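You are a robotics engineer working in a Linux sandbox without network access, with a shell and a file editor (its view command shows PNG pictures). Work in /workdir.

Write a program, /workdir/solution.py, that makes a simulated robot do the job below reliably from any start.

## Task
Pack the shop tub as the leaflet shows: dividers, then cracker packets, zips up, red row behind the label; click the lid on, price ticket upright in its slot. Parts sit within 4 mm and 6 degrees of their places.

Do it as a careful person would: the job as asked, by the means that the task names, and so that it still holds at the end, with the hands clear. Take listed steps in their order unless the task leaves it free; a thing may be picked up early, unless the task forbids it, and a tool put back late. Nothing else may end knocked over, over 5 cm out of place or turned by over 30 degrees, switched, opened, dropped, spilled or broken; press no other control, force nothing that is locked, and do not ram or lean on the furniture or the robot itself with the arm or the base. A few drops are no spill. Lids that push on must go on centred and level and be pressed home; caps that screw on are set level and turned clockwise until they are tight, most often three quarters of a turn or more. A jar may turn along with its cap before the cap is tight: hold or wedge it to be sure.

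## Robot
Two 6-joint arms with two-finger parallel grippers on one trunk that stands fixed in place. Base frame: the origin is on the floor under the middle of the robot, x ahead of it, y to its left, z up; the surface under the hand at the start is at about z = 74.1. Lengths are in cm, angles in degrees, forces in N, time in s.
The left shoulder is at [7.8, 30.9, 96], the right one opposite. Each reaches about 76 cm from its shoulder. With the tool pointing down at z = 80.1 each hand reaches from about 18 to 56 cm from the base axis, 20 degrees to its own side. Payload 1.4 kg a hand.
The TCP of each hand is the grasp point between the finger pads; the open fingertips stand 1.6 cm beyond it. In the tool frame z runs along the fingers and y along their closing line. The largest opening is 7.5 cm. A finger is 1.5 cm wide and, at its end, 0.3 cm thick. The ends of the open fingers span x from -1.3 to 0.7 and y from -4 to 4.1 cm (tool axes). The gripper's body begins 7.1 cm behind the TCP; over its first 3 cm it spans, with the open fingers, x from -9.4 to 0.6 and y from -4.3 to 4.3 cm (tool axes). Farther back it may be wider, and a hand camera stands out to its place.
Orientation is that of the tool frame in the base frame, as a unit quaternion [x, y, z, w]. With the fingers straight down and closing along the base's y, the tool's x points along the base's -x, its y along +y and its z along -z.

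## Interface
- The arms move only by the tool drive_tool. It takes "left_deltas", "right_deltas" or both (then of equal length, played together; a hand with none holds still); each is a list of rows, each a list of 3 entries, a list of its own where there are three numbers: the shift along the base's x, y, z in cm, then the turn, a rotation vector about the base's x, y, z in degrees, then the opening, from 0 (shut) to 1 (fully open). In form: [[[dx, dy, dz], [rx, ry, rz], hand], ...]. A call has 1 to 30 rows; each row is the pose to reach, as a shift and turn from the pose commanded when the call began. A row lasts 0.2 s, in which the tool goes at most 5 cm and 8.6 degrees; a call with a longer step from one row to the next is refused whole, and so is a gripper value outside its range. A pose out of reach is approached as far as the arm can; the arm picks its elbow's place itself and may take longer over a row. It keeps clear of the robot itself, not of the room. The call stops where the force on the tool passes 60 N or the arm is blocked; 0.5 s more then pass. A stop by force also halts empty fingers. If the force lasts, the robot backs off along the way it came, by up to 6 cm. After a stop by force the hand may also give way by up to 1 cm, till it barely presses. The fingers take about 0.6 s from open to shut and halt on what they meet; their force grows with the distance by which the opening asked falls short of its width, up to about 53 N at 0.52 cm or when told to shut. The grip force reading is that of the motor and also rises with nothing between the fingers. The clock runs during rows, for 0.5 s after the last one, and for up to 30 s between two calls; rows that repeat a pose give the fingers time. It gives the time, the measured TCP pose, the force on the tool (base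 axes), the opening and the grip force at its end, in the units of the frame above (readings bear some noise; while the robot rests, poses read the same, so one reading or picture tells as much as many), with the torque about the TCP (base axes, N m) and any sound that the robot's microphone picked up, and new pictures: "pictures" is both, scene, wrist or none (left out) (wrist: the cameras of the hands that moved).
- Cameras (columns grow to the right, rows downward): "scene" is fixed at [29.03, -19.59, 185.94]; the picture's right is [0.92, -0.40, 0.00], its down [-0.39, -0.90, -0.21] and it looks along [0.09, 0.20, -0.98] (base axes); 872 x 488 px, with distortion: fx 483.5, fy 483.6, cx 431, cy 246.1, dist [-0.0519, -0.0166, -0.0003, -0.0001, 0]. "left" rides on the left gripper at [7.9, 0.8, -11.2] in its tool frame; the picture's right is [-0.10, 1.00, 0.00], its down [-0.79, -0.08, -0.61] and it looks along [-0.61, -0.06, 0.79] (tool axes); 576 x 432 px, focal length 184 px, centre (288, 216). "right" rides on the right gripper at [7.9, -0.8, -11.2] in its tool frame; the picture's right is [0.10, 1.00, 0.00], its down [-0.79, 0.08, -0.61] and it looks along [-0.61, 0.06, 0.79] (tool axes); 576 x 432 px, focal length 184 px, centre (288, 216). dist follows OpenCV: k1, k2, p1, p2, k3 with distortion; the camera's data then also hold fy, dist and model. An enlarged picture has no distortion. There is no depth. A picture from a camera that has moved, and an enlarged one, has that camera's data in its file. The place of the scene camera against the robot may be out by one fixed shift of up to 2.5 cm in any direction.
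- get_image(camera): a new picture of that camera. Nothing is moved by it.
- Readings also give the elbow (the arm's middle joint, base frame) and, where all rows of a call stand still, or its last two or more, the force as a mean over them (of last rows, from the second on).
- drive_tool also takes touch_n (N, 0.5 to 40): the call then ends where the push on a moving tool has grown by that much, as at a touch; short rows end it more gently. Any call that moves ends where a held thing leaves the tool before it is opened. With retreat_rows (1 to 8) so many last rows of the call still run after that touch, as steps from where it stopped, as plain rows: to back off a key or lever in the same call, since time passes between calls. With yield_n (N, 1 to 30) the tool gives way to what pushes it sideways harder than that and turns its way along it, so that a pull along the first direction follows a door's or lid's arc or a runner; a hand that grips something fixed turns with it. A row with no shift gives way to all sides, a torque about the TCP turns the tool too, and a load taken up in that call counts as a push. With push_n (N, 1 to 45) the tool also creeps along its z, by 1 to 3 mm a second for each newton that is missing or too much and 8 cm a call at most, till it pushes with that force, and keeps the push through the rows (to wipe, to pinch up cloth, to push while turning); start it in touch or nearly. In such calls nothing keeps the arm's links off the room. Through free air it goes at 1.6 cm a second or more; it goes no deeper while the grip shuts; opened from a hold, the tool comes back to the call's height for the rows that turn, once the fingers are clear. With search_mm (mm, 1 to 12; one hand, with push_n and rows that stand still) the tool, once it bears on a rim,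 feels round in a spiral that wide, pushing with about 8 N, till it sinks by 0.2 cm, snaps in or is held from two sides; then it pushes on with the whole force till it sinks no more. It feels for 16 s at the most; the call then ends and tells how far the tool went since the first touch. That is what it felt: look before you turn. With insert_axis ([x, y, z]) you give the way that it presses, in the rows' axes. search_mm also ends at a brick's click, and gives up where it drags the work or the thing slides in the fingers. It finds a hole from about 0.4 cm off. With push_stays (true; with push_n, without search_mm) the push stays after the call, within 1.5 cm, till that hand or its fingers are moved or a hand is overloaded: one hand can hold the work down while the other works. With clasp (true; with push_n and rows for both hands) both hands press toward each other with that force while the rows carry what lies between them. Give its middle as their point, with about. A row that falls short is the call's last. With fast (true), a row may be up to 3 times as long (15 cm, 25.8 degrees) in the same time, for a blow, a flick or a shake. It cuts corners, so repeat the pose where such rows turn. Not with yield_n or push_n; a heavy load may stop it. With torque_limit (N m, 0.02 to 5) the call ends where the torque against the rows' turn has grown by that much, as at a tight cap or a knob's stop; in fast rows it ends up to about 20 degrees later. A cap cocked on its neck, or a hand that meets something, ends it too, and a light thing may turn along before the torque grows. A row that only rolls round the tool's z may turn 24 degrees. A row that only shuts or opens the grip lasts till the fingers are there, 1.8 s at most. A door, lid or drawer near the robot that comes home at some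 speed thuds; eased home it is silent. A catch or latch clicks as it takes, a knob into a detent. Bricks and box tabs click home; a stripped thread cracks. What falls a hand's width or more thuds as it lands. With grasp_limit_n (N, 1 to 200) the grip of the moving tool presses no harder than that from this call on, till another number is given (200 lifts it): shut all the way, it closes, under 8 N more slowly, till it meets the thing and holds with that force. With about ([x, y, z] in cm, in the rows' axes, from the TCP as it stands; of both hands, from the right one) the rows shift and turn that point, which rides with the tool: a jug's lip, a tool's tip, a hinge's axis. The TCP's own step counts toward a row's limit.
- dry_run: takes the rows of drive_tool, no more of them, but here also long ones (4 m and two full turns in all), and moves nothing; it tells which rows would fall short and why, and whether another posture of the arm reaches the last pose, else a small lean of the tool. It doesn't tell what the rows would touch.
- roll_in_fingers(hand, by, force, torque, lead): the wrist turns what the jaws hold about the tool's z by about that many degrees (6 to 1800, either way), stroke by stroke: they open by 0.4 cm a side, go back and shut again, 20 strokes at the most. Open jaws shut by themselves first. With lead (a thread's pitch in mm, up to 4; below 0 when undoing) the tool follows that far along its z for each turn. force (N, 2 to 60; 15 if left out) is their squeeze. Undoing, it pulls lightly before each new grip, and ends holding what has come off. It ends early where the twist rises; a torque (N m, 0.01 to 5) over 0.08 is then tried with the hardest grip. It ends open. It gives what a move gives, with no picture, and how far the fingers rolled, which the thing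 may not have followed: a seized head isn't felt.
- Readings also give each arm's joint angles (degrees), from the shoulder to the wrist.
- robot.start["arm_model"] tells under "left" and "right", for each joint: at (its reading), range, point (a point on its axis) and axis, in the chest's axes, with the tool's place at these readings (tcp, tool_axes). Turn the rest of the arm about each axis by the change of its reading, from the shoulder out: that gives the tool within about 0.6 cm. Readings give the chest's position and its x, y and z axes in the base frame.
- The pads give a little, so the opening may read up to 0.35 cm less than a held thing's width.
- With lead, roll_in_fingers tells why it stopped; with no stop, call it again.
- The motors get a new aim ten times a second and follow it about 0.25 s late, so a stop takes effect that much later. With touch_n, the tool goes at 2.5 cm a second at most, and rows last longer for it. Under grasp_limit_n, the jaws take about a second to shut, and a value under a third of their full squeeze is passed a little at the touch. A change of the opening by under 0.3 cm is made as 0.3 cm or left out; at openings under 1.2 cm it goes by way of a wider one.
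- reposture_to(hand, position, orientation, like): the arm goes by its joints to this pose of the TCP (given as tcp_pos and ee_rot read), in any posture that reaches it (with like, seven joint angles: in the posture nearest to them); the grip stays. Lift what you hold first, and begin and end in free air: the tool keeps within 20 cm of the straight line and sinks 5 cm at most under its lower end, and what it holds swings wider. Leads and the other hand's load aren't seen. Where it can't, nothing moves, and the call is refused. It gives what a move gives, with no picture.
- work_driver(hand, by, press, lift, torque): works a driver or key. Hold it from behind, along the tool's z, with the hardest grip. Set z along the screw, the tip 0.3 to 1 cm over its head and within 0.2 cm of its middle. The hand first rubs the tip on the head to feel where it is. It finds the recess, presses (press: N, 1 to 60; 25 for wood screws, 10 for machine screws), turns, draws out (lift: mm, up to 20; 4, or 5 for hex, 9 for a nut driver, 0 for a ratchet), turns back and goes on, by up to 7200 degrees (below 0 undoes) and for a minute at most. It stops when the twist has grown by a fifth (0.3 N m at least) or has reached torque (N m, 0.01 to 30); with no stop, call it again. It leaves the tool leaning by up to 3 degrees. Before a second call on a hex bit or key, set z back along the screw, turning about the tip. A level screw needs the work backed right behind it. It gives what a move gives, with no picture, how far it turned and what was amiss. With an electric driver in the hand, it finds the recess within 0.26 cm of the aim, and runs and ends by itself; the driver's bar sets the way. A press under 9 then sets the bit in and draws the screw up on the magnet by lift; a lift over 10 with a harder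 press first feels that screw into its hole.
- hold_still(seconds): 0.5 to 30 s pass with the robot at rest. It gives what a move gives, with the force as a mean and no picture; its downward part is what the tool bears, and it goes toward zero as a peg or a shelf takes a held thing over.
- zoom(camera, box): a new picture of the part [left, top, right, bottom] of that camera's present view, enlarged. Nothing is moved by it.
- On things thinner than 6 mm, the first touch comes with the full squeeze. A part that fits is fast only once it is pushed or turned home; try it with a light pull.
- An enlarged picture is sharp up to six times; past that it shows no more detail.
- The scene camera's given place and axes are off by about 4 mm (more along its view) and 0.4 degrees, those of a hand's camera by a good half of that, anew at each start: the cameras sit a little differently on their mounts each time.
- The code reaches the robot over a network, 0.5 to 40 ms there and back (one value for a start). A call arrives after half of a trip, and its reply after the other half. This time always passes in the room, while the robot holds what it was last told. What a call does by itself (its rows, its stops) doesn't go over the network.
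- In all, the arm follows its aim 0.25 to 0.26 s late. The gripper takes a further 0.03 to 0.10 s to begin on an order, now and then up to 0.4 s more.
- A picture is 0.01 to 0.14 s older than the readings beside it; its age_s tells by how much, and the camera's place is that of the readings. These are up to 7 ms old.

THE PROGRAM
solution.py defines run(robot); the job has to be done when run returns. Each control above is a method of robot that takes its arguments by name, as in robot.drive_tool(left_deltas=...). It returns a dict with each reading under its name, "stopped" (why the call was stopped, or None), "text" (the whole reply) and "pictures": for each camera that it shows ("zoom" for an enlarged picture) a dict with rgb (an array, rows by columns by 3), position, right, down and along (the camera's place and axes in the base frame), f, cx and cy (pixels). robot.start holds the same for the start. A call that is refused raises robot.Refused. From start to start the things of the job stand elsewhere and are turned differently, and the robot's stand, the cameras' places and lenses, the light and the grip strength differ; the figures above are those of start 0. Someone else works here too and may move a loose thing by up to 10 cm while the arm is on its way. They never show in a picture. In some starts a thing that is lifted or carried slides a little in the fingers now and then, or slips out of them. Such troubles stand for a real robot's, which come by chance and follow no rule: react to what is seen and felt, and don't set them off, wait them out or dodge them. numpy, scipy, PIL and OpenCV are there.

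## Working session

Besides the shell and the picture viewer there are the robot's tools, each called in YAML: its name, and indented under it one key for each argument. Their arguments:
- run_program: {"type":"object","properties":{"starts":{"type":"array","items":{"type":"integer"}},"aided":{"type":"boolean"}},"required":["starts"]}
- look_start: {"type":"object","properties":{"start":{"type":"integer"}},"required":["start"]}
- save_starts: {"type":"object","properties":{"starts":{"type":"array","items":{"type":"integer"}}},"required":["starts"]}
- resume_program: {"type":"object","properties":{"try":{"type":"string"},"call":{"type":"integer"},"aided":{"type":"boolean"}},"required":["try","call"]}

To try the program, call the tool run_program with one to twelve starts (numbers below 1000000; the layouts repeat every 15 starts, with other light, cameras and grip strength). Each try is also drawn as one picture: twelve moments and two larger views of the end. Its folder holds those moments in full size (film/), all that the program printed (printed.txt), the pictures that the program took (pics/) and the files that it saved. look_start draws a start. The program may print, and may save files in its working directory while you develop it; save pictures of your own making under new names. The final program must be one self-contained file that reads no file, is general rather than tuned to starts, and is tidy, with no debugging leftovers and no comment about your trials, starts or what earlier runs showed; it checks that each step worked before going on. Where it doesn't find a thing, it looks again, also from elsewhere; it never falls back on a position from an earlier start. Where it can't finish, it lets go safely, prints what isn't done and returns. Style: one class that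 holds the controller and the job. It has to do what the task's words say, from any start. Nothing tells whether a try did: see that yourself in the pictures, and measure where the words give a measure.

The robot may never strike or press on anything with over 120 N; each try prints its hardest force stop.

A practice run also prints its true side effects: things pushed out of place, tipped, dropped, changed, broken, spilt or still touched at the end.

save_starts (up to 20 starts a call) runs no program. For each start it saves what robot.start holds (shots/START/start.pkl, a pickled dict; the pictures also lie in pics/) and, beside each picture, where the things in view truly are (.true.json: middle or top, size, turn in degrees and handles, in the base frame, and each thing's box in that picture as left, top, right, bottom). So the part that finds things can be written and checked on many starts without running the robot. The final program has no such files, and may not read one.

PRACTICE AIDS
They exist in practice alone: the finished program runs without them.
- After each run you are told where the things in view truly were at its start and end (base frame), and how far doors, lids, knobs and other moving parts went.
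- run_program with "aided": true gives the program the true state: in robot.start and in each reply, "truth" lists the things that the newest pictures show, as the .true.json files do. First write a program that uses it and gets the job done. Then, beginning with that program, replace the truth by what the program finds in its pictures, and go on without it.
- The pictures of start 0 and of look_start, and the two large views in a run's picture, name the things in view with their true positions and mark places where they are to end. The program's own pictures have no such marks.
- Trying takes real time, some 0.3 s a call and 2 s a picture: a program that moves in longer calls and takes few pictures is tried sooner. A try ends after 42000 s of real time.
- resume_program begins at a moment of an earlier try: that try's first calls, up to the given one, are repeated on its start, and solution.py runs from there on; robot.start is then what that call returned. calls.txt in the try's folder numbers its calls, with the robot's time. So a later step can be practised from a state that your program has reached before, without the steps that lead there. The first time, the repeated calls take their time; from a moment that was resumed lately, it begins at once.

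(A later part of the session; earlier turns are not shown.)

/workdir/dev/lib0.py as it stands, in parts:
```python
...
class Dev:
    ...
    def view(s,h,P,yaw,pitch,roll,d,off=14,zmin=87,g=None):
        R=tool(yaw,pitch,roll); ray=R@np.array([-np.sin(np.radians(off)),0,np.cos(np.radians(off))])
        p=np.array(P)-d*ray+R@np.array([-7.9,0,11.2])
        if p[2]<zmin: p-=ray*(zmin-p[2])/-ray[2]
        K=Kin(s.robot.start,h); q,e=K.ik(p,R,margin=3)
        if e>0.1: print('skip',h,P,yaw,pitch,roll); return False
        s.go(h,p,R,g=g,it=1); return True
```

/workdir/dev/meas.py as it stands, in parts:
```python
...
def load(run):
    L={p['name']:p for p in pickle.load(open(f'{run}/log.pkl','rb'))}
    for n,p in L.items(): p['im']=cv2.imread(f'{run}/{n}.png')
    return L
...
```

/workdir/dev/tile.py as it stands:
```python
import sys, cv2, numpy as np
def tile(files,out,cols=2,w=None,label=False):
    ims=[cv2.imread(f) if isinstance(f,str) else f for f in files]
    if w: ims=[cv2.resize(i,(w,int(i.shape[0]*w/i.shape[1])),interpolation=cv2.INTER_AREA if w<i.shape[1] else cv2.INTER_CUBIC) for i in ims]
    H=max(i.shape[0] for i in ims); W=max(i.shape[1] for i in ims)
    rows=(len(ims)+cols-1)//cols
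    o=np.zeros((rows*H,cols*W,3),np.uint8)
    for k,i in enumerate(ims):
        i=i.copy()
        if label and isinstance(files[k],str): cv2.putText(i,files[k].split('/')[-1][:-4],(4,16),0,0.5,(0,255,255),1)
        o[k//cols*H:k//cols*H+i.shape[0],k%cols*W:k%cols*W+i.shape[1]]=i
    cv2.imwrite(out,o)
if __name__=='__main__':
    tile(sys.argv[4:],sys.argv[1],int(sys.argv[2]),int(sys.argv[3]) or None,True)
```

View /workdir/dev/a.png

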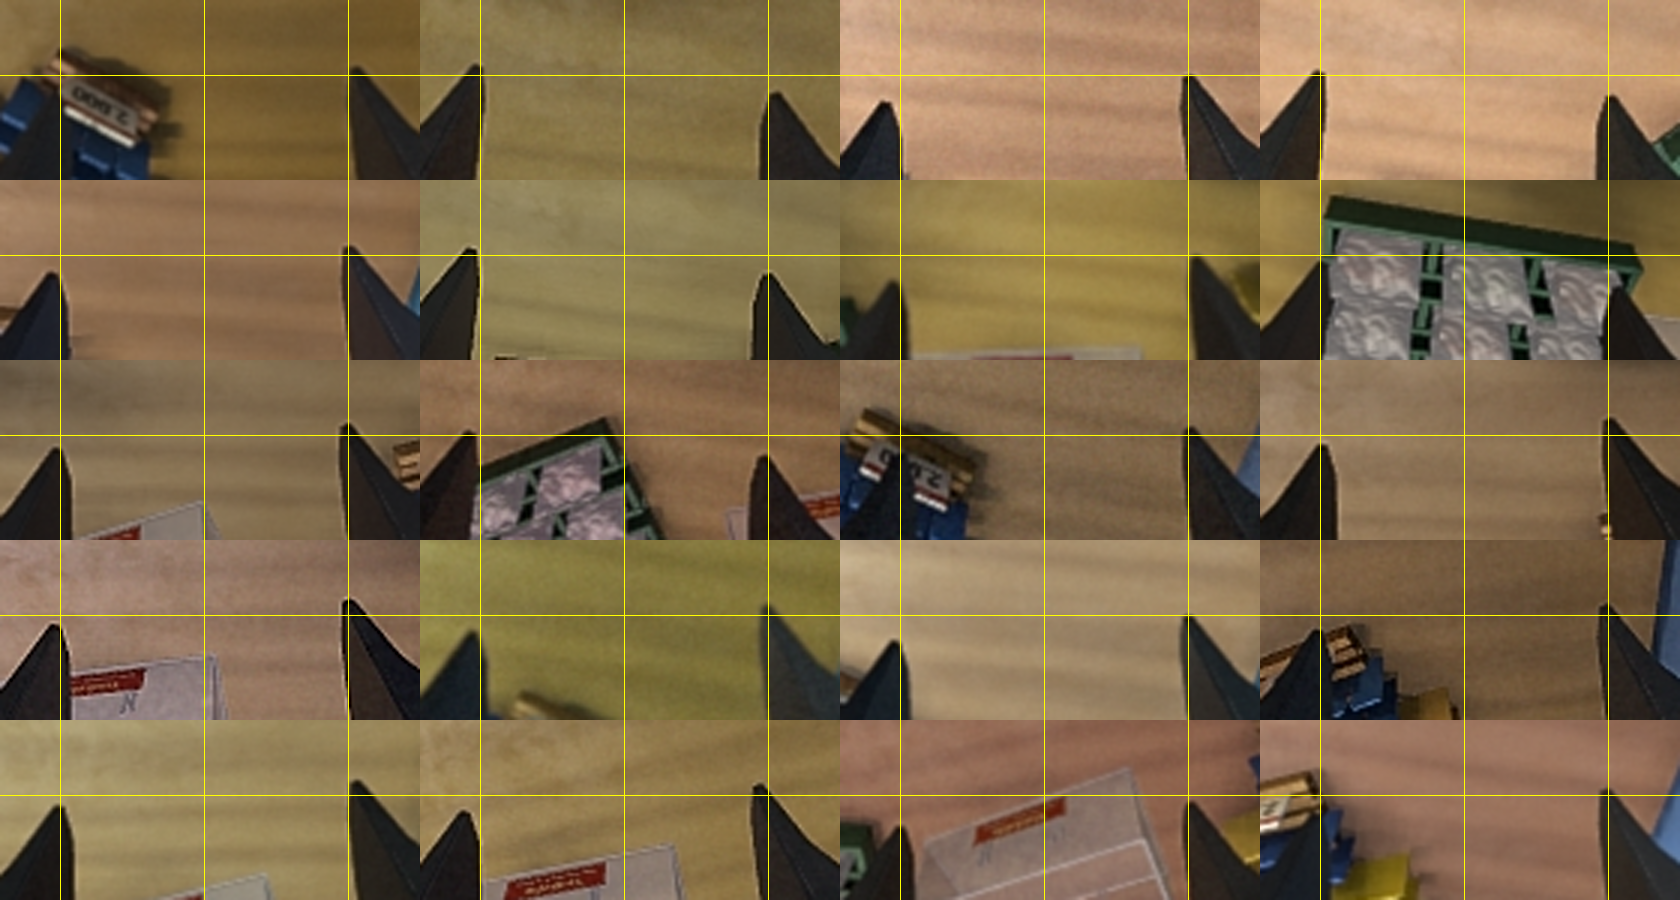

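View /workdir/dev/b.png

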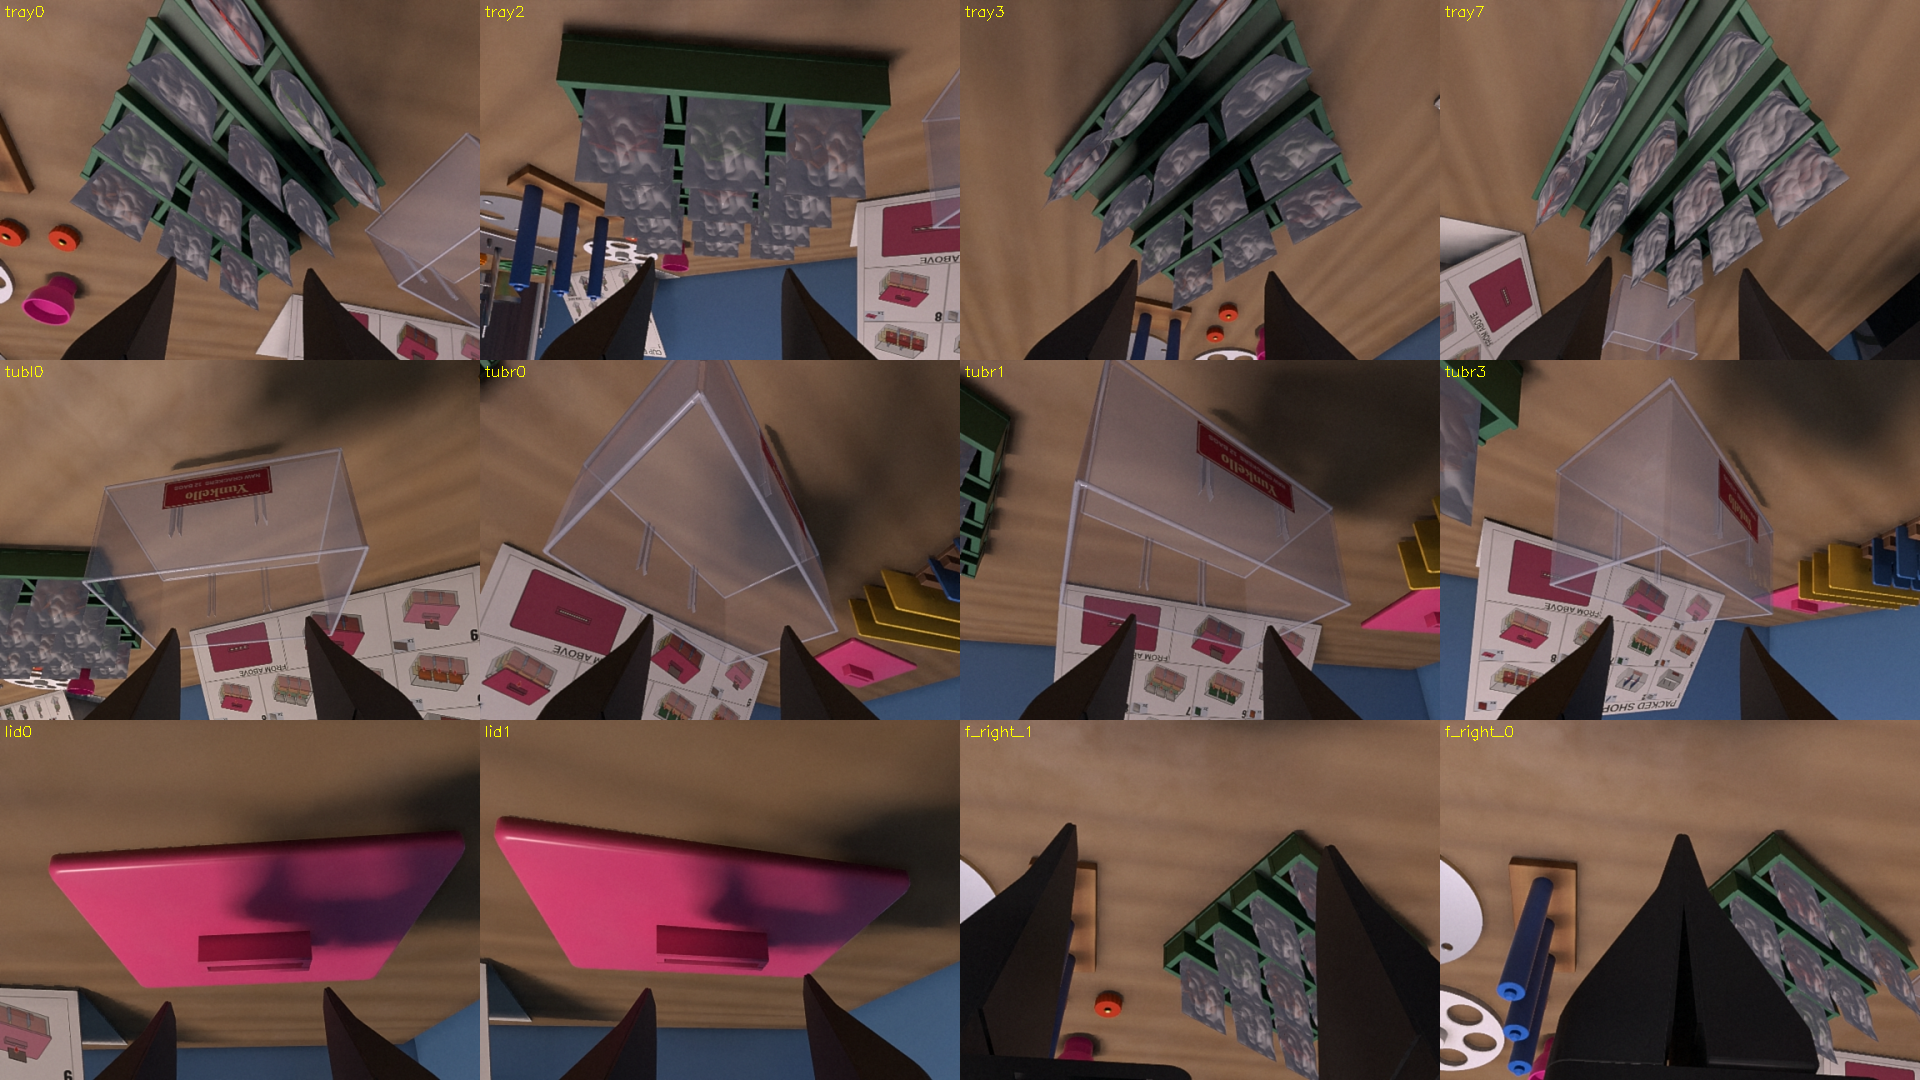

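```bash
cd /workdir; cat > dev/vis0.py <<'E'
import numpy as np, cv2
from types import SimpleNamespace as NS
from scipy.spatial.transform import Rotation as Rot
from scipy.ndimage import gaussian_filter1d
U,V,W=np.eye(3)
CH={'green':(-1,1,0),'blue':(-1,0,1),'yellow':(.7,.5,-1),'red':(1,-1,0),'light':(-.2,.2,1),'grey':(.33,.34,.33)}
CHN=list(CH); CHM=np.array([CH[c] for c in CHN],np.float32)
def frame(R=np.eye(3),p=(0,0,0)):
    T=np.eye(4); T[:3,:3]=R; T[:3,3]=p; return T
def inv(T): return frame(T[:3,:3].T,-T[:3,:3].T@T[:3,3])
def twist(x): return frame(Rot.from_rotvec(x[3:]).as_matrix(),x[:3])
def untwist(T): return np.r_[T[:3,3],Rot.from_matrix(T[:3,:3]).as_rotvec()]
def place(x,y,z,yaw): return frame(Rot.from_euler('z',yaw,degrees=True).as_matrix(),(x,y,z))
def apply(T,P): return P@T[:3,:3].T+T[:3,3]
def edge(a,b,inward,ch,bar=0.,wt=1.,n=None):
    a=np.array(a,float); b=np.array(b,float); L=np.linalg.norm(b-a)
    n=n or max(1,int(round(L/0.5)))
    P=a+(b-a)*((np.arange(n)+.5)/n)[:,None]
    return np.c_[P,np.tile(np.r_[(b-a)/L,inward,CHN.index(ch),bar,wt],(n,1))]
def top(u0,u1,v0,v1,w,ch,sides='uv',trim=0.,wt=1.,n=None):
    E=[]
    if 'u' in sides: E+=[edge((u0+trim,v0,w),(u1-trim,v0,w),V,ch,wt=wt,n=n),edge((u0+trim,v1,w),(u1-trim,v1,w),-V,ch,wt=wt,n=n)]
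    if 'v' in sides: E+=[edge((u0,v0+trim,w),(u0,v1-trim,w),U,ch,wt=wt,n=n),edge((u1,v0+trim,w),(u1,v1-trim,w),-U,ch,wt=wt,n=n)]
    return E
def shape(E,B): return NS(E=np.vstack(E),B=np.array(B,float).reshape(-1,6))
def project(view,C): return view.f*C[...,:2]/np.maximum(C[...,2:],.5)+view.c
def hidden(P,eye,B):
    if not len(B): return np.zeros(len(P),bool)
    D=eye-P; D/=np.linalg.norm(D,axis=1)[:,None]; D=np.where(np.abs(D)<1e-6,1e-6,D)
    t0=(B[None,:,0::2]+.03-P[:,None])/D[:,None]; t1=(B[None,:,1::2]-.03-P[:,None])/D[:,None]
    a=np.minimum(t0,t1).max(2); b=np.maximum(t0,t1).min(2)
    return ((b>a)&(b>0)).any(1)
def finger_mask(view,w):
    m=np.zeros(view.rgb.shape[:2],np.uint8)
    Ti=inv(view.mount)
    for sg in (-1,1):
        lv=[(1.7,-.8,.7,.35),(-.9,-2.9,.8,.75),(-5.5,-7,.8,2.5),(-7.1,-8,.8,2.6)]
        for a,b in zip(lv,lv[1:]):
            P=np.array([(x,sg*(w/2+y),l[0]) for l in (a,b) for x in l[1:3] for y in (-.05,l[3])])
            cv2.fillConvexPoly(m,cv2.convexHull(project(view,apply(Ti,P)).astype(np.int32)),1)
    P=np.array([(x,y,z) for x in (-9.4,.8) for y in (-5,5) for z in (-5.6,-11)])
    cv2.fillConvexPoly(m,cv2.convexHull(project(view,apply(Ti,P)).astype(np.int32)),1)
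    k=int(view.f/184*3)*2+1
    return cv2.dilate(m,np.ones((k,k),np.uint8))
def matches(view,sh,T,reach,E=None):
    E=sh.E; C=apply(T,E[:,:3]); x=project(view,C); h,w=view.rgb.shape[:2]
    ok=(C[:,2]>2)&(x[:,0]>4)&(x[:,0]<w-5)&(x[:,1]>4)&(x[:,1]<h-5)
    ok[ok]=view.mask[x[ok,1].astype(int),x[ok,0].astype(int)]==0
    ok[ok]=~hidden(E[ok,:3],inv(T)[:3,3],sh.B)
    idx=np.nonzero(ok)[0]; E,C,x=E[idx],C[idx],x[idx]
    if not len(idx): return NS(i=idx,x=x,n=x,q=idx*1.,seen=0,x0=x)
    t=(project(view,C+.01*E[:,3:6]@T[:3,:3].T)-x)*100; tl=np.linalg.norm(t,axis=1); t/=tl[:,None]
    n=np.c_[-t[:,1],t[:,0]]
    k=((project(view,C+.01*E[:,6:9]@T[:3,:3].T)-x)*100*n).sum(1); n*=np.where(k<0,-1,1)[:,None]
    scale=view.f/C[:,2]
    off=np.arange(-reach-6,reach+6.1,.5); al=np.linspace(-.2,.2,5)[None]*tl[:,None]
    G=(x[:,None,None]+off[None,None,:,None]*n[:,None,None]+al[:,:,None,None]*t[:,None,None]).astype(np.float32).reshape(len(x),-1,2)
    prof=cv2.remap(view.rgb,G[...,0],G[...,1],cv2.INTER_LINEAR,borderMode=cv2.BORDER_REPLICATE).reshape(len(x),5,len(off),3).mean(1)
    prof=np.einsum('noc,nc->no',prof,CHM[E[:,9].astype(int)])
    resp=gaussian_filter1d(prof,2.,axis=1,order=1)*5
    bar=E[:,10]>0
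    if bar.any():
        hw=np.clip(E[bar,10]*scale[bar]*.8,1.5,4.5); sm=gaussian_filter1d(prof[bar],2.,axis=1); j=np.arange(len(off))[None]; r=np.arange(len(sm))[:,None]
        d=np.round(2*hw+1).astype(int)[:,None]
        lo=sm[r,np.clip(j-d,0,len(off)-1)]; hi=sm[r,np.clip(j+d,0,len(off)-1)]
        resp[bar]=sm-.5*(lo+hi)-.25*np.abs(hi-lo)
    peak=np.zeros_like(resp,bool); peak[:,1:-1]=(resp[:,1:-1]>resp[:,:-2])&(resp[:,1:-1]>=resp[:,2:])
    sc=np.where(peak&(np.abs(off)<=reach),np.maximum(resp,0)**.7*np.exp(-.7*(off/reach)**2),0)
    j=np.clip(sc.argmax(1),1,len(off)-2); r=np.arange(len(x)); a,b,c=resp[r,j-1],resp[r,j],resp[r,j+1]
    d=off[j]+.25*np.clip((a-c)/np.minimum(a-2*b+c,-1e-6),-1,1)
    q=np.where(sc[r,j]>0,np.clip((b-2)/8,0,1),0)*E[:,11]*(tl>.25*scale)
    return NS(i=idx,x=x+d[:,None]*n,n=n,q=q,d=d,x0=x,seen=len(idx),b=b)
def jac(view,T,P,n):
    C=apply(T,P); g=np.c_[n,-(n*C[:,:2]).sum(1)/C[:,2]]*(view.f/C[:,2:])@T[:3,:3]
    return np.c_[g,np.cross(P,g)],project(view,C)
def fit(view,sh,T0,cov,reaches,T=None):
    T=T0.copy() if T is None else T; Pi=np.linalg.inv(cov)
    for reach in reaches:
        m=matches(view,sh,T,reach)
        if m.seen<5: return NS(T=T,score=0,m=m,rms=9)
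        P=sh.E[m.i,:3]; s=max(.5,reach/3)
        for it in range(5):
            J,x=jac(view,T,P,m.n); r=((m.x-x)*m.n).sum(1)
            w=m.q/(1+(r/s)**2)**2/s**2/6
            H=J.T@(J*w[:,None]); e=untwist(inv(T0)@T)
            T=T@twist(np.linalg.solve(H+Pi,J.T@(w*r)-Pi@e))
    good=m.q*(np.abs(r)<1.2)
    return NS(T=T,H=H,m=m,r=r,score=good.sum()/max(sh.E[m.i,11].sum(),1),count=good.sum(),rms=np.sqrt((good*r*r).sum()/max(good.sum(),1e-6)))
def draw(view,sh,T,m=None,k=1):
    im=cv2.resize(np.clip(255*(view.rgb[:,:,::-1]/255)**.7,0,255).astype(np.uint8),None,fx=k,fy=k,interpolation=cv2.INTER_CUBIC)
    m=matches(view,sh,T,3)
    for j,(x,n) in enumerate(zip(m.x0,m.n)):
        t=np.array([-n[1],n[0]])*2; c=(0,255,0) if m.q[j]>.3 and abs(m.d[j])<1.2 else (0,0,255)
        cv2.line(im,tuple((((x+.5)*k-.5-t)*16).astype(int)),tuple((((x+.5)*k-.5+t)*16).astype(int)),c,1,cv2.LINE_AA,4)
    cs,_=cv2.findContours(view.mask,cv2.RETR_EXTERNAL,cv2.CHAIN_APPROX_SIMPLE)
    cv2.drawContours(im,[c*k for c in cs],-1,(255,255,0),1)
    return im
D0=dict(tr_pu=6.85,tr_pv=4.81,tr_L=10.45,tr_W=1.6,tr_t=.42,tr_c=.26,tr_e=.54,tr_h=3.7,tr_Lb=10.45,tr_Wb=1.6,
  rk_p=2.45,rk_h=5.88,rk_t=.1,rk_L=9.08,rk_S=5.6,rk_b=.57,rk_n=2.91,rk_tw=2.92,rk_th=4.8,rk_tt=.09,rk_tv=7.35,rk_bl=4.13,rk_bh=2.3,rk_bi=.15,rk_bo=.8,
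  tb_L=9.33,tb_W=5.87,tb_h=9.62,tb_Lb=9.33,tb_Wb=5.87,tb_b=.15,tb_ll=3.95,tb_l0=1.,tb_l1=3.8,tb_lv=6.,
  ld_L=9.8,ld_W=6.35,ld_h=.5,ld_top=.9,ld_rl=3.53,ld_rw=.77,ld_rh=2.9)
def tray_shape(d,full=None):
    d=NS(**d); E=[];B=[]
    for r in range(4):
        v=(r-1.5)*d.tr_pv
        for sg in (-1,1):
            E.append(edge((-d.tr_L,v+sg*d.tr_W,d.tr_h),(d.tr_L,v+sg*d.tr_W,d.tr_h),-sg*V,'green',n=30))
            for c in (-1,0,1): E.append(edge((c*d.tr_pu-2.9,v+sg*(d.tr_W-d.tr_t),d.tr_h),(c*d.tr_pu+2.9,v+sg*(d.tr_W-d.tr_t),d.tr_h),sg*V,'green',n=8))
            E+=top(sg*d.tr_pu/2-d.tr_c,sg*d.tr_pu/2+d.tr_c,v-1,v+1,d.tr_h,'green','v',n=4)
            E+=top(*sorted((sg*d.tr_L,sg*(d.tr_L-d.tr_e))),v-1,v+1,d.tr_h,'green','v',n=4)
            B.append((-d.tr_L,d.tr_L,*sorted((v+sg*d.tr_W,v+sg*(d.tr_W-d.tr_t))),0,d.tr_h))
            B.append((*sorted((sg*d.tr_L,sg*(d.tr_L-d.tr_e))),v-d.tr_W,v+d.tr_W,0,d.tr_h))
        for c in (-1,0,1):
            B+=[(c*d.tr_pu-2.8,c*d.tr_pu+2.8,v-1.05,v+1.05,.6,7),(c*d.tr_pu-2.8,c*d.tr_pu+2.8,v-.5,v+.5,7,9.1)]
    for sg in (-1,1):
        E.append(edge((-10,sg*(1.5*d.tr_pv+d.tr_Wb),0),(10,sg*(1.5*d.tr_pv+d.tr_Wb),0),W,'green',n=30,wt=.3))
    return shape(E,B)
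def rack_shape(d):
    d=NS(**d); E=[];B=[]
    for k in range(-2,3):
        v=k*d.rk_p; L=d.rk_L if k>=0 else d.rk_S; ch='yellow' if k>=0 else 'blue'
        if k>=0: E+=top(-L+.3,L-.3,v-d.rk_t,v+d.rk_t,d.rk_h,ch,'u',n=30)
        else:
            for a,b in ((-5.3,-3.4),(-2.4,-.5),(.5,2.4),(3.4,5.3)): E+=top(a,b,v-d.rk_t,v+d.rk_t,d.rk_h,ch,'u',n=4)
        for sg in (-1,1):
            for sv in (-1,1):
                E.append(edge((sg*L,v+sv*d.rk_t,1),(sg*L,v+sv*d.rk_t,d.rk_h-.4),-sg*U,ch,n=8))
                if k>=0: E.append(edge((sg*4.6,v+sv*d.rk_t,d.rk_b),(sg*8.6,v+sv*d.rk_t,d.rk_b),W,ch,n=6,wt=.3))
        B.append((-L,L,v-d.rk_t,v+d.rk_t,d.rk_b,d.rk_h))
    v=-d.rk_tv
    E+=top(-2.7,2.7,v-d.rk_tt,v+d.rk_tt,d.rk_th,'light','u',n=10)
    B.append((-d.rk_tw,d.rk_tw,v-d.rk_tt,v+d.rk_tt,.6,d.rk_th))
    for k in range(-3,3):
        v=k*d.rk_p
        for sg in (-1,1):
            a,b=sorted((v+sg*d.rk_bi,v+sg*d.rk_bo))
            B.append((-d.rk_bl,d.rk_bl,a,b,0,d.rk_bh))
            E+=top(-d.rk_bl+.3,d.rk_bl-.3,a,b,d.rk_bh,'grey','u',n=8,wt=.3)
    return shape(E,B)
def tub_shape(d):
    d=NS(**d); E=[]
    for sg in (-1,1):
        E.append(edge((-9,sg*d.tb_W,d.tb_h),(9,sg*d.tb_W,d.tb_h),V,'light',.2))
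        E.append(edge((sg*d.tb_L,-5.5,d.tb_h),(sg*d.tb_L,5.5,d.tb_h),U,'light',.2))
        E.append(edge((-9,sg*d.tb_Wb,d.tb_b),(9,sg*d.tb_Wb,d.tb_b),V,'light',.2,wt=.5))
        E.append(edge((sg*d.tb_Lb,-5.5,d.tb_b),(sg*d.tb_Lb,5.5,d.tb_b),U,'light',.2,wt=.5))
        E.append(edge((sg*d.tb_ll,-d.tb_lv,1.2),(sg*d.tb_ll,-d.tb_lv,3.4),-sg*U,'red',n=5))
    E.append(edge((-3.7,-d.tb_lv,d.tb_l0),(3.7,-d.tb_lv,d.tb_l0),W,'red')); E.append(edge((-3.7,-d.tb_lv,d.tb_l1),(3.7,-d.tb_lv,d.tb_l1),-W,'red'))
    return shape(E,[(-3.9,3.9,-6.0,-5.93,1.1,3.7)])
E
cat > dev/ba.py <<'E'
from meas import *
from vis0 import *
from tile import tile
def mkview(p):
    v=NS(rgb=p['im'][:,:,::-1].astype(np.float32),f=p['f'],c=np.array([p['cx'],p['cy']])-.5,name=p['name'],cam=p['cam'])
    v.Tc=frame(Rot.from_matrix(np.array([p['right'],p['down'],p['along']]).T).as_matrix(),p['position'])
    if p['cam']=='scene': v.mask=np.zeros(v.rgb.shape[:2],np.uint8); v.Tt=v.Tc; return v
    h=p['cam']; r=p['read']; v.Tt=frame(Rot.from_quat(r[h+'_ee_rot']).as_matrix(),r[h+'_tcp_pos']); v.mount=inv(v.Tt)@v.Tc
    v.q=np.array(r[h+'_joint angles'])[[0,1,3,4,5,6]]
    v.mask=finger_mask(v,r[h+'_grip_width']); return v
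def adj(T):
    R,p=T[:3,:3],T[:3,3]; return np.block([[R,np.cross(p,R.T).T],[np.zeros((3,3)),R]])
def start(v,sh,To,rng,n=25):
    T0=inv(v.Tc)@To; A=adj(inv(To)@v.Tt); sg=np.r_[[.6]*3,[.05]*3] if v.cam!='scene' else np.r_[[1.5]*3,[.007]*3]
    cov=A@np.diag(sg**2)@A.T; best=None
    for k in range(n):
        T=T0@twist(A@(sg*rng.normal(size=6)*.8*(k>0)))
        f=fit(v,sh,T0,cov,(20,14,10,7,5,3,2),T)
        if f.score>0 and (best is None or f.count>best.count): best=f
    return best
if __name__=='__main__':
    L=load('runs/007_start6'); rng=np.random.default_rng(0); s=1.0045
    OB={'tray':(tray_shape,place(52.15,-32.64,74.76,-129)),'rack':(rack_shape,place(53.1,21.0,74.76,-78)),'tub':(tub_shape,place(58,-6,74.76,-117))}
    out={}
    for ob,(fn,To) in OB.items():
        sh=fn(D0); ims=[]
        for n,p in L.items():
            if ob not in n: continue
            v=mkview(p); f=start(v,sh,To,rng); e=untwist(inv(v.Tt)@To@inv(f.T)@inv(inv(v.Tt)@v.Tc))
            print(n,round(f.score,2),round(f.count),round(f.rms,2),e[:3].round(2),np.degrees(e[3:]).round(1))
            out[n]=f.T; ims.append(draw(v,sh,f.T))
        tile(ims,f'dev/{ob}.png',4,480)
    pickle.dump(out,open('dev/poses6.pkl','wb'))
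E
time python3 dev/ba.py
```

```text
s_tray 0.81 296 0.53 [1.23 0.85 0.35] [-0.1  0.1 -0.2]
tray0 0.79 196 0.47 [ 0.42 -0.13 -0.21] [-1.7  0.1  2.8]
tray1 0.81 152 0.53 [-0.04 -0.2  -0.04] [-0.7  2.3  2.7]
tray2 0.84 90 0.37 [ 0.05 -0.1   0.04] [-0.2  2.5  2.1]
tray3 0.75 201 0.5 [ 0.   -0.04 -0.2 ] [-0.1  1.3  2.8]
tray4 0.69 202 0.52 [ 0.19  0.1  -0.25] [0.6 0.6 2.8]
tray5 0.81 239 0.58 [ 0.46 -0.14 -0.21] [-1.3 -0.1  3.1]
tray6 0.83 223 0.48 [ 0.25  0.05 -0.19] [-1.5 -0.5  3.1]
tray7 0.88 229 0.46 [ 0.52  0.18 -0.17] [-0.8 -1.5  3.1]
tray8 0.89 154 0.41 [ 0.3  -0.13 -0.01] [-1.7  0.3  2.9]
tray9 0.77 77 0.4 [0.2  0.15 0.18] [-0.9  1.1  2.4]
s_rack 0.74 292 0.52 [ 0.3  -0.13  1.89] [-0.6  0.3  0. ]
rack0 0.82 256 0.55 [0.24 0.52 0.2 ] [ 1.8  5.4 -0.8]
rack1 0.31 94 0.36 [1.4  0.31 0.15] [-0.4  0.   0.2]
rack2 0.83 287 0.5 [-0.13  0.15  0.03] [-2.5  5.7 -0.2]
rack3 0.74 288 0.47 [-0.12  0.16  0.19] [-3.6  1.7 -1.3]
rack4 0.67 283 0.41 [0.01 0.26 0.28] [-4.6  0.4  0.3]
rack5 0.85 283 0.66 [-0.02  0.16  0.24] [-2.5  5.2 -1. ]
rack6 0.79 316 0.65 [ 0.01  0.15 -0.19] [ 2.1  4.7 -2.7]
rack7 0.74 292 0.48 [0.57 0.37 0.12] [ 4.4  3.2 -2.5]
rack8 0.69 222 0.3 [ 0.13 -0.7   0.14] [ 4.9 -0.1 -0.7]
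rack9 0.72 240 0.3 [ 0.32 -0.21  0.26] [ 4.3 -2.  -1.8]
rack10 0.66 240 0.57 [0.71 0.3  0.49] [ 1.6  4.8 -0.7]
rack11 0.34 102 0.44 [1.07 0.5  0.42] [-0.8  1.1  1.5]
s_tub 0.91 177 0.41 [ 0.45  0.91 -0.24] [-0.1  0.5  0.2]
tubl0 0.5 99 0.37 [1.26 0.36 0.77] [-2.   1.5 -1.3]
tubl1 0.94 188 0.43 [ 1.44 -0.96 -0.34] [ 4.   3.5 -1.6]
tubl2 0.24 50 0.39 [ 0.35 -0.    0.79] [ 1.1 -4.2 -0.7]
tubl3 0.78 154 0.33 [1.71 1.09 0.03] [ 1.3  4.6 -1.5]
tubr0 0.92 181 0.32 [ 0.65 -0.22  0.07] [-0.9  1.4  3. ]
tubr1 0.89 178 0.36 [ 0.61 -0.41  0.17] [-0.4  1.9  2.7]
tubr2 0.9 184 0.44 [ 0.7  -0.25  0.33] [0.6 1.7 2. ]
tubr3 0.82 172 0.39 [ 0.78 -0.3  -0.18] [-0.8  1.5  2.9]
real	0m29.505s
user	0m30.525s
sys	0m0.607s
```

```bash
cd /workdir; python3 - <<'E'
import cv2,numpy as np
a=cv2.imread('dev/tray.png');b=cv2.imread('dev/rack.png');c=cv2.imread('dev/tub.png')
cv2.imwrite('dev/a.png',np.vstack([a[:360],b[:720],c[:360]]))
E
```

```text
(no output)
```

View /workdir/dev/a.png

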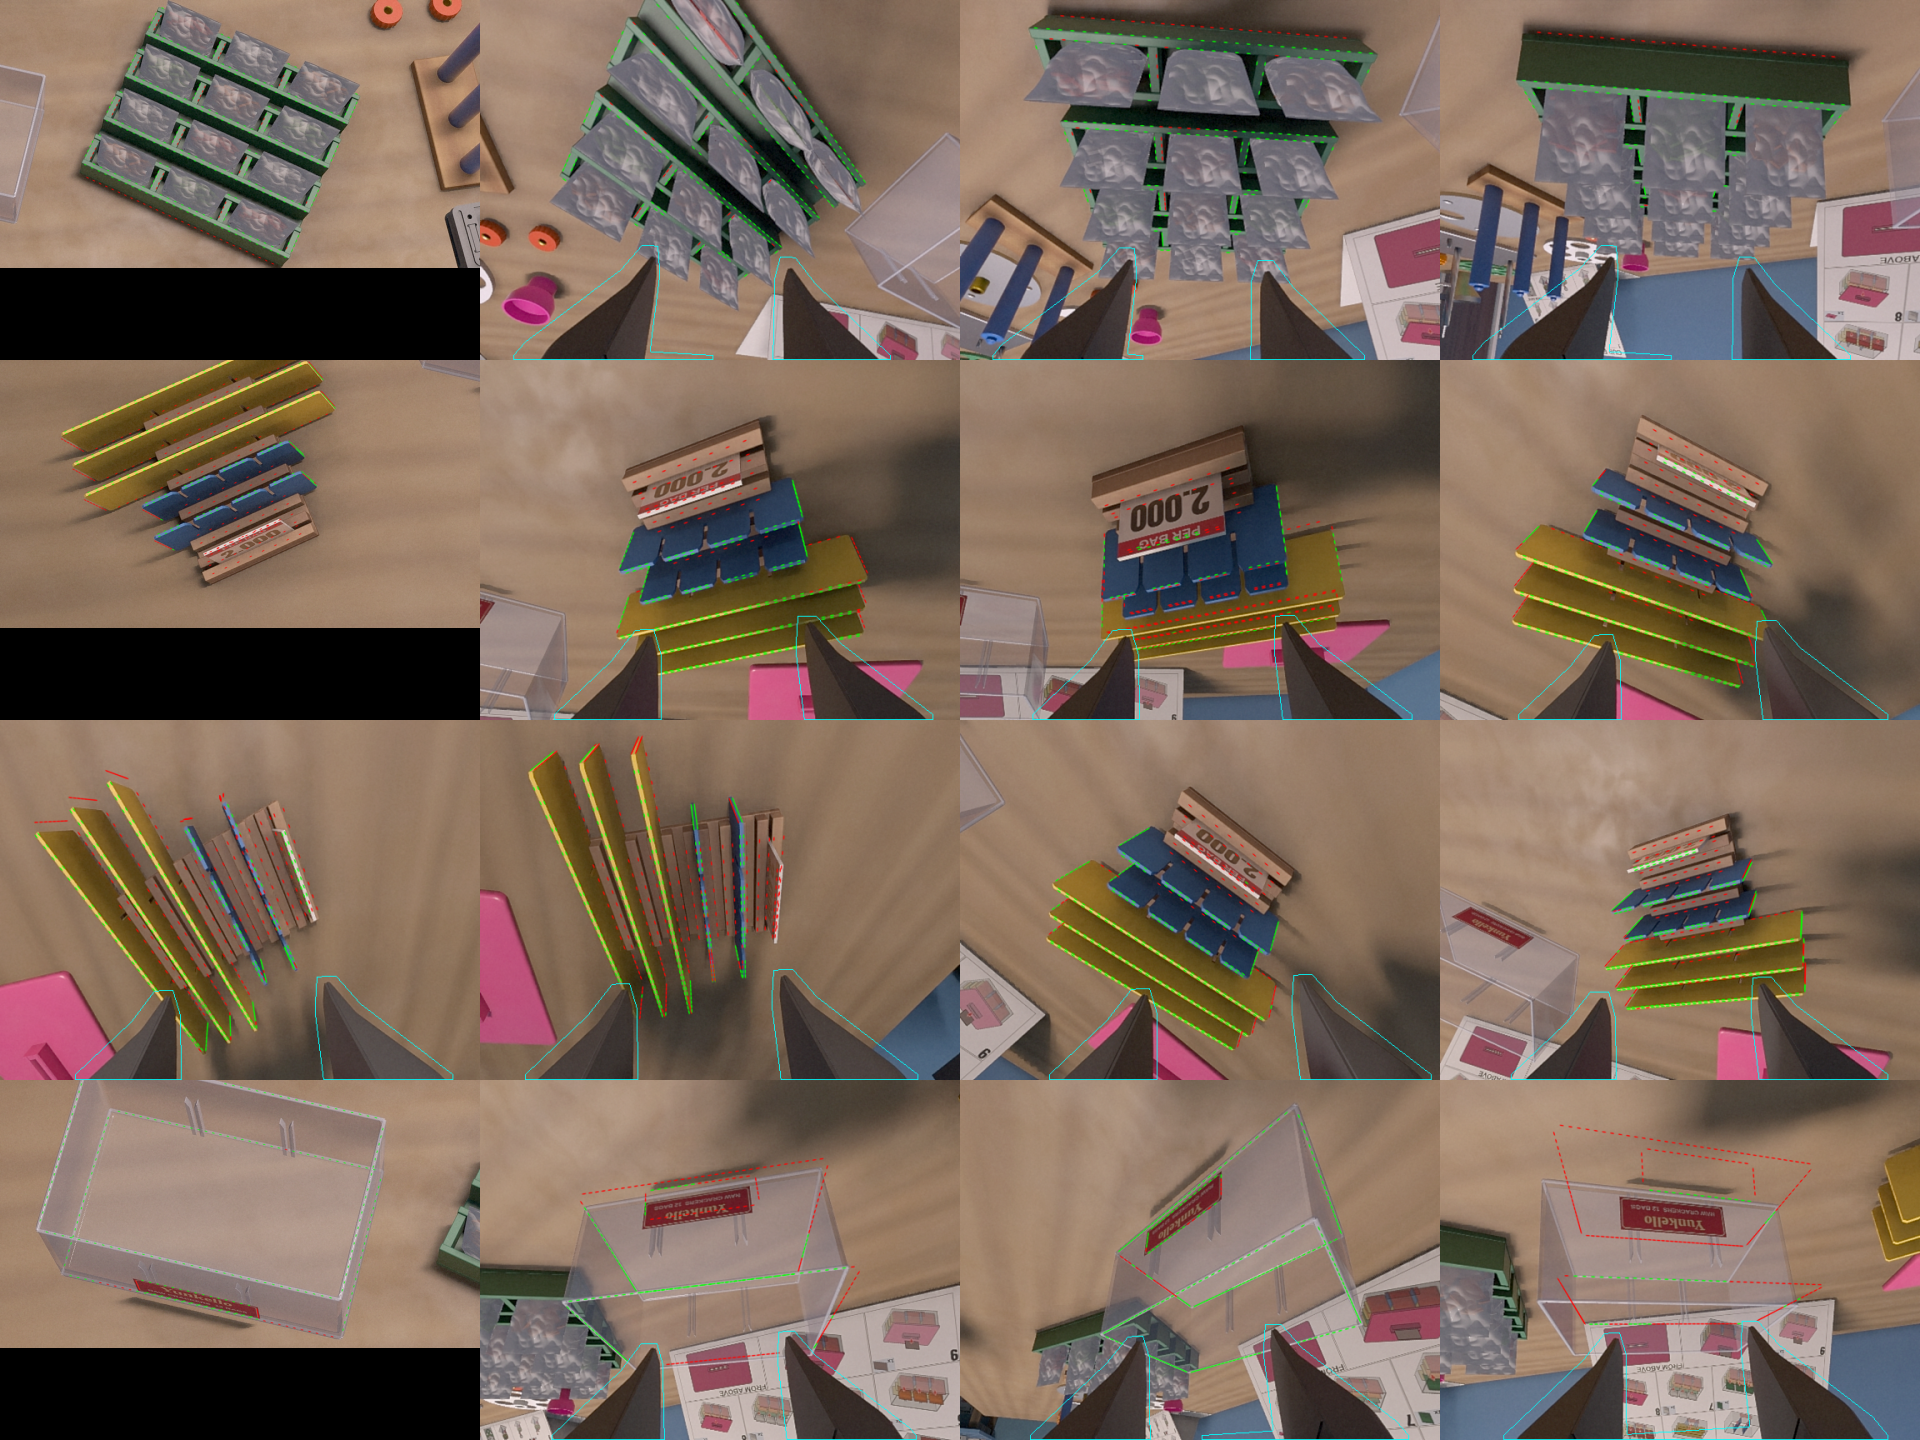

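```bash
cd /workdir; cat > dev/ba2.py <<'E'
from ba import *
from scipy.optimize import least_squares
def shape_ba(fn,D,keys,views,Ts,reaches=(8,6,4,3,2,2,2)):
    D=dict(D)
    for reach in reaches:
        sh=fn(D); dE=[]
        for k in keys:
            D2=dict(D); D2[k]+=1e-3; dE.append((fn(D2).E[:,:3]-sh.E[:,:3])*1e3)
        dE=np.array(dE); n=len(keys); H=np.eye(n)*20; g=np.zeros(n)
        for v in views:
            f=fit(v,sh,Ts[v.name],np.diag([1,1,1,.01,.01,.01]),(min(reach,4),2)); Ts[v.name]=f.T
            m=matches(v,sh,f.T,reach); J,x=jac(v,f.T,sh.E[m.i,:3],m.n); r=((m.x-x)*m.n).sum(1)
            Jd=np.einsum('nc,knc->nk',J[:,:3],dE[:,m.i]); w=m.q/(1+(r/max(.7,reach/2))**2)
            A=J.T@(J*w[:,None])+np.eye(6)*.1; Bm=J.T@(Jd*w[:,None])
            H+=Jd.T@(Jd*w[:,None])-Bm.T@np.linalg.solve(A,Bm); g+=Jd.T@(w*r)-Bm.T@np.linalg.solve(A,J.T@(w*r))
        dx=np.linalg.solve(H,g)
        for k,x in zip(keys,dx): D[k]+=x
    print({k:(round(float(D[k]),3),round(float(s),3)) for k,s in zip(keys,np.sqrt(np.diag(np.linalg.inv(H))))})
    return D
if __name__=='__main__':
    L=load('runs/007_start6'); Ts=pickle.load(open('dev/poses6.pkl','rb')); D=dict(D0)
    D.update(tr_pv=4.81,rk_th=5.05,rk_bh=1.9,rk_bi=.2,rk_bo=.85)
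    bad=['rack1','rack11','tubl0','tubl2']
    OB={'tray':(tray_shape,'tr_pu tr_L tr_W tr_t tr_c tr_e tr_h'),'rack':(rack_shape,'rk_p rk_t rk_S rk_b rk_th rk_tt rk_tv rk_bh rk_bi rk_bo'),'tub':(tub_shape,'tb_W tb_h tb_Lb tb_Wb tb_ll tb_l0 tb_l1 tb_lv')}
    for ob,(fn,keys) in OB.items():
        vs=[mkview(p) for n,p in L.items() if ob in n and n not in bad]
        D=shape_ba(fn,D,keys.split(),vs,Ts); sh=fn(D)
        for v in vs:
            f=fit(v,sh,Ts[v.name],np.diag([1,1,1,.01,.01,.01]),(10,5,3,2)); Ts[v.name]=f.T; print(v.name,round(f.score,2),round(f.rms,2),end='; ')
        print()
        tile([draw(v,sh,Ts[v.name]) for v in vs[1:]],f'dev/{ob}.png',3)
    pickle.dump((Ts,D),open('dev/poses6b.pkl','wb'))
E
time python3 dev/ba2.py;  python3 - <<'E'
import cv2,numpy as np
a=cv2.imread('dev/tray.png');b=cv2.imread('dev/rack.png');c=cv2.imread('dev/tub.png')
cv2.imwrite('dev/a.png',np.vstack([a[:432],b[:432],c[432:864]]))
E
```

```text
{'tr_pu': (6.787, 0.012), 'tr_L': (10.42, 0.01), 'tr_W': (1.617, 0.002), 'tr_t': (0.478, 0.003), 'tr_c': (0.311, 0.004), 'tr_e': (0.597, 0.007), 'tr_h': (3.438, 0.031)}
s_tray 0.93 0.22; tray0 0.9 0.33; tray1 0.88 0.37; tray2 0.98 0.26; tray3 0.82 0.29; tray4 0.8 0.33; tray5 0.91 0.36; tray6 0.89 0.36; tray7 0.94 0.29; tray8 0.96 0.31; tray9 0.92 0.39; 
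{'rk_p': (2.517, 0.002), 'rk_t': (0.118, 0.001), 'rk_S': (5.604, 0.006), 'rk_b': (0.655, 0.03), 'rk_th': (5.426, 0.014), 'rk_tt': (0.112, 0.003), 'rk_tv': (7.551, 0.007), 'rk_bh': (1.701, 0.027), 'rk_bi': (0.164, 0.008), 'rk_bo': (0.864, 0.007)}
s_rack 0.91 0.32; rack0 0.94 0.32; rack2 0.96 0.24; rack3 0.9 0.28; rack4 0.81 0.23; rack5 0.97 0.34; rack6 0.87 0.37; rack7 0.84 0.32; rack8 0.77 0.3; rack9 0.86 0.3; rack10 0.83 0.52; 
{'tb_W': (5.847, 0.007), 'tb_h': (9.546, 0.015), 'tb_Lb': (9.325, 0.007), 'tb_Wb': (5.839, 0.006), 'tb_ll': (3.999, 0.012), 'tb_l0': (1.145, 0.019), 'tb_l1': (3.623, 0.02), 'tb_lv': (6.006, 0.01)}
s_tub 0.85 0.23; tubl1 0.95 0.37; tubl3 0.96 0.27; tubr0 0.98 0.32; tubr1 0.98 0.24; tubr2 0.94 0.33; tubr3 0.87 0.34; 
real	0m4.390s
user	0m4.427s
sys	0m0.168s
```

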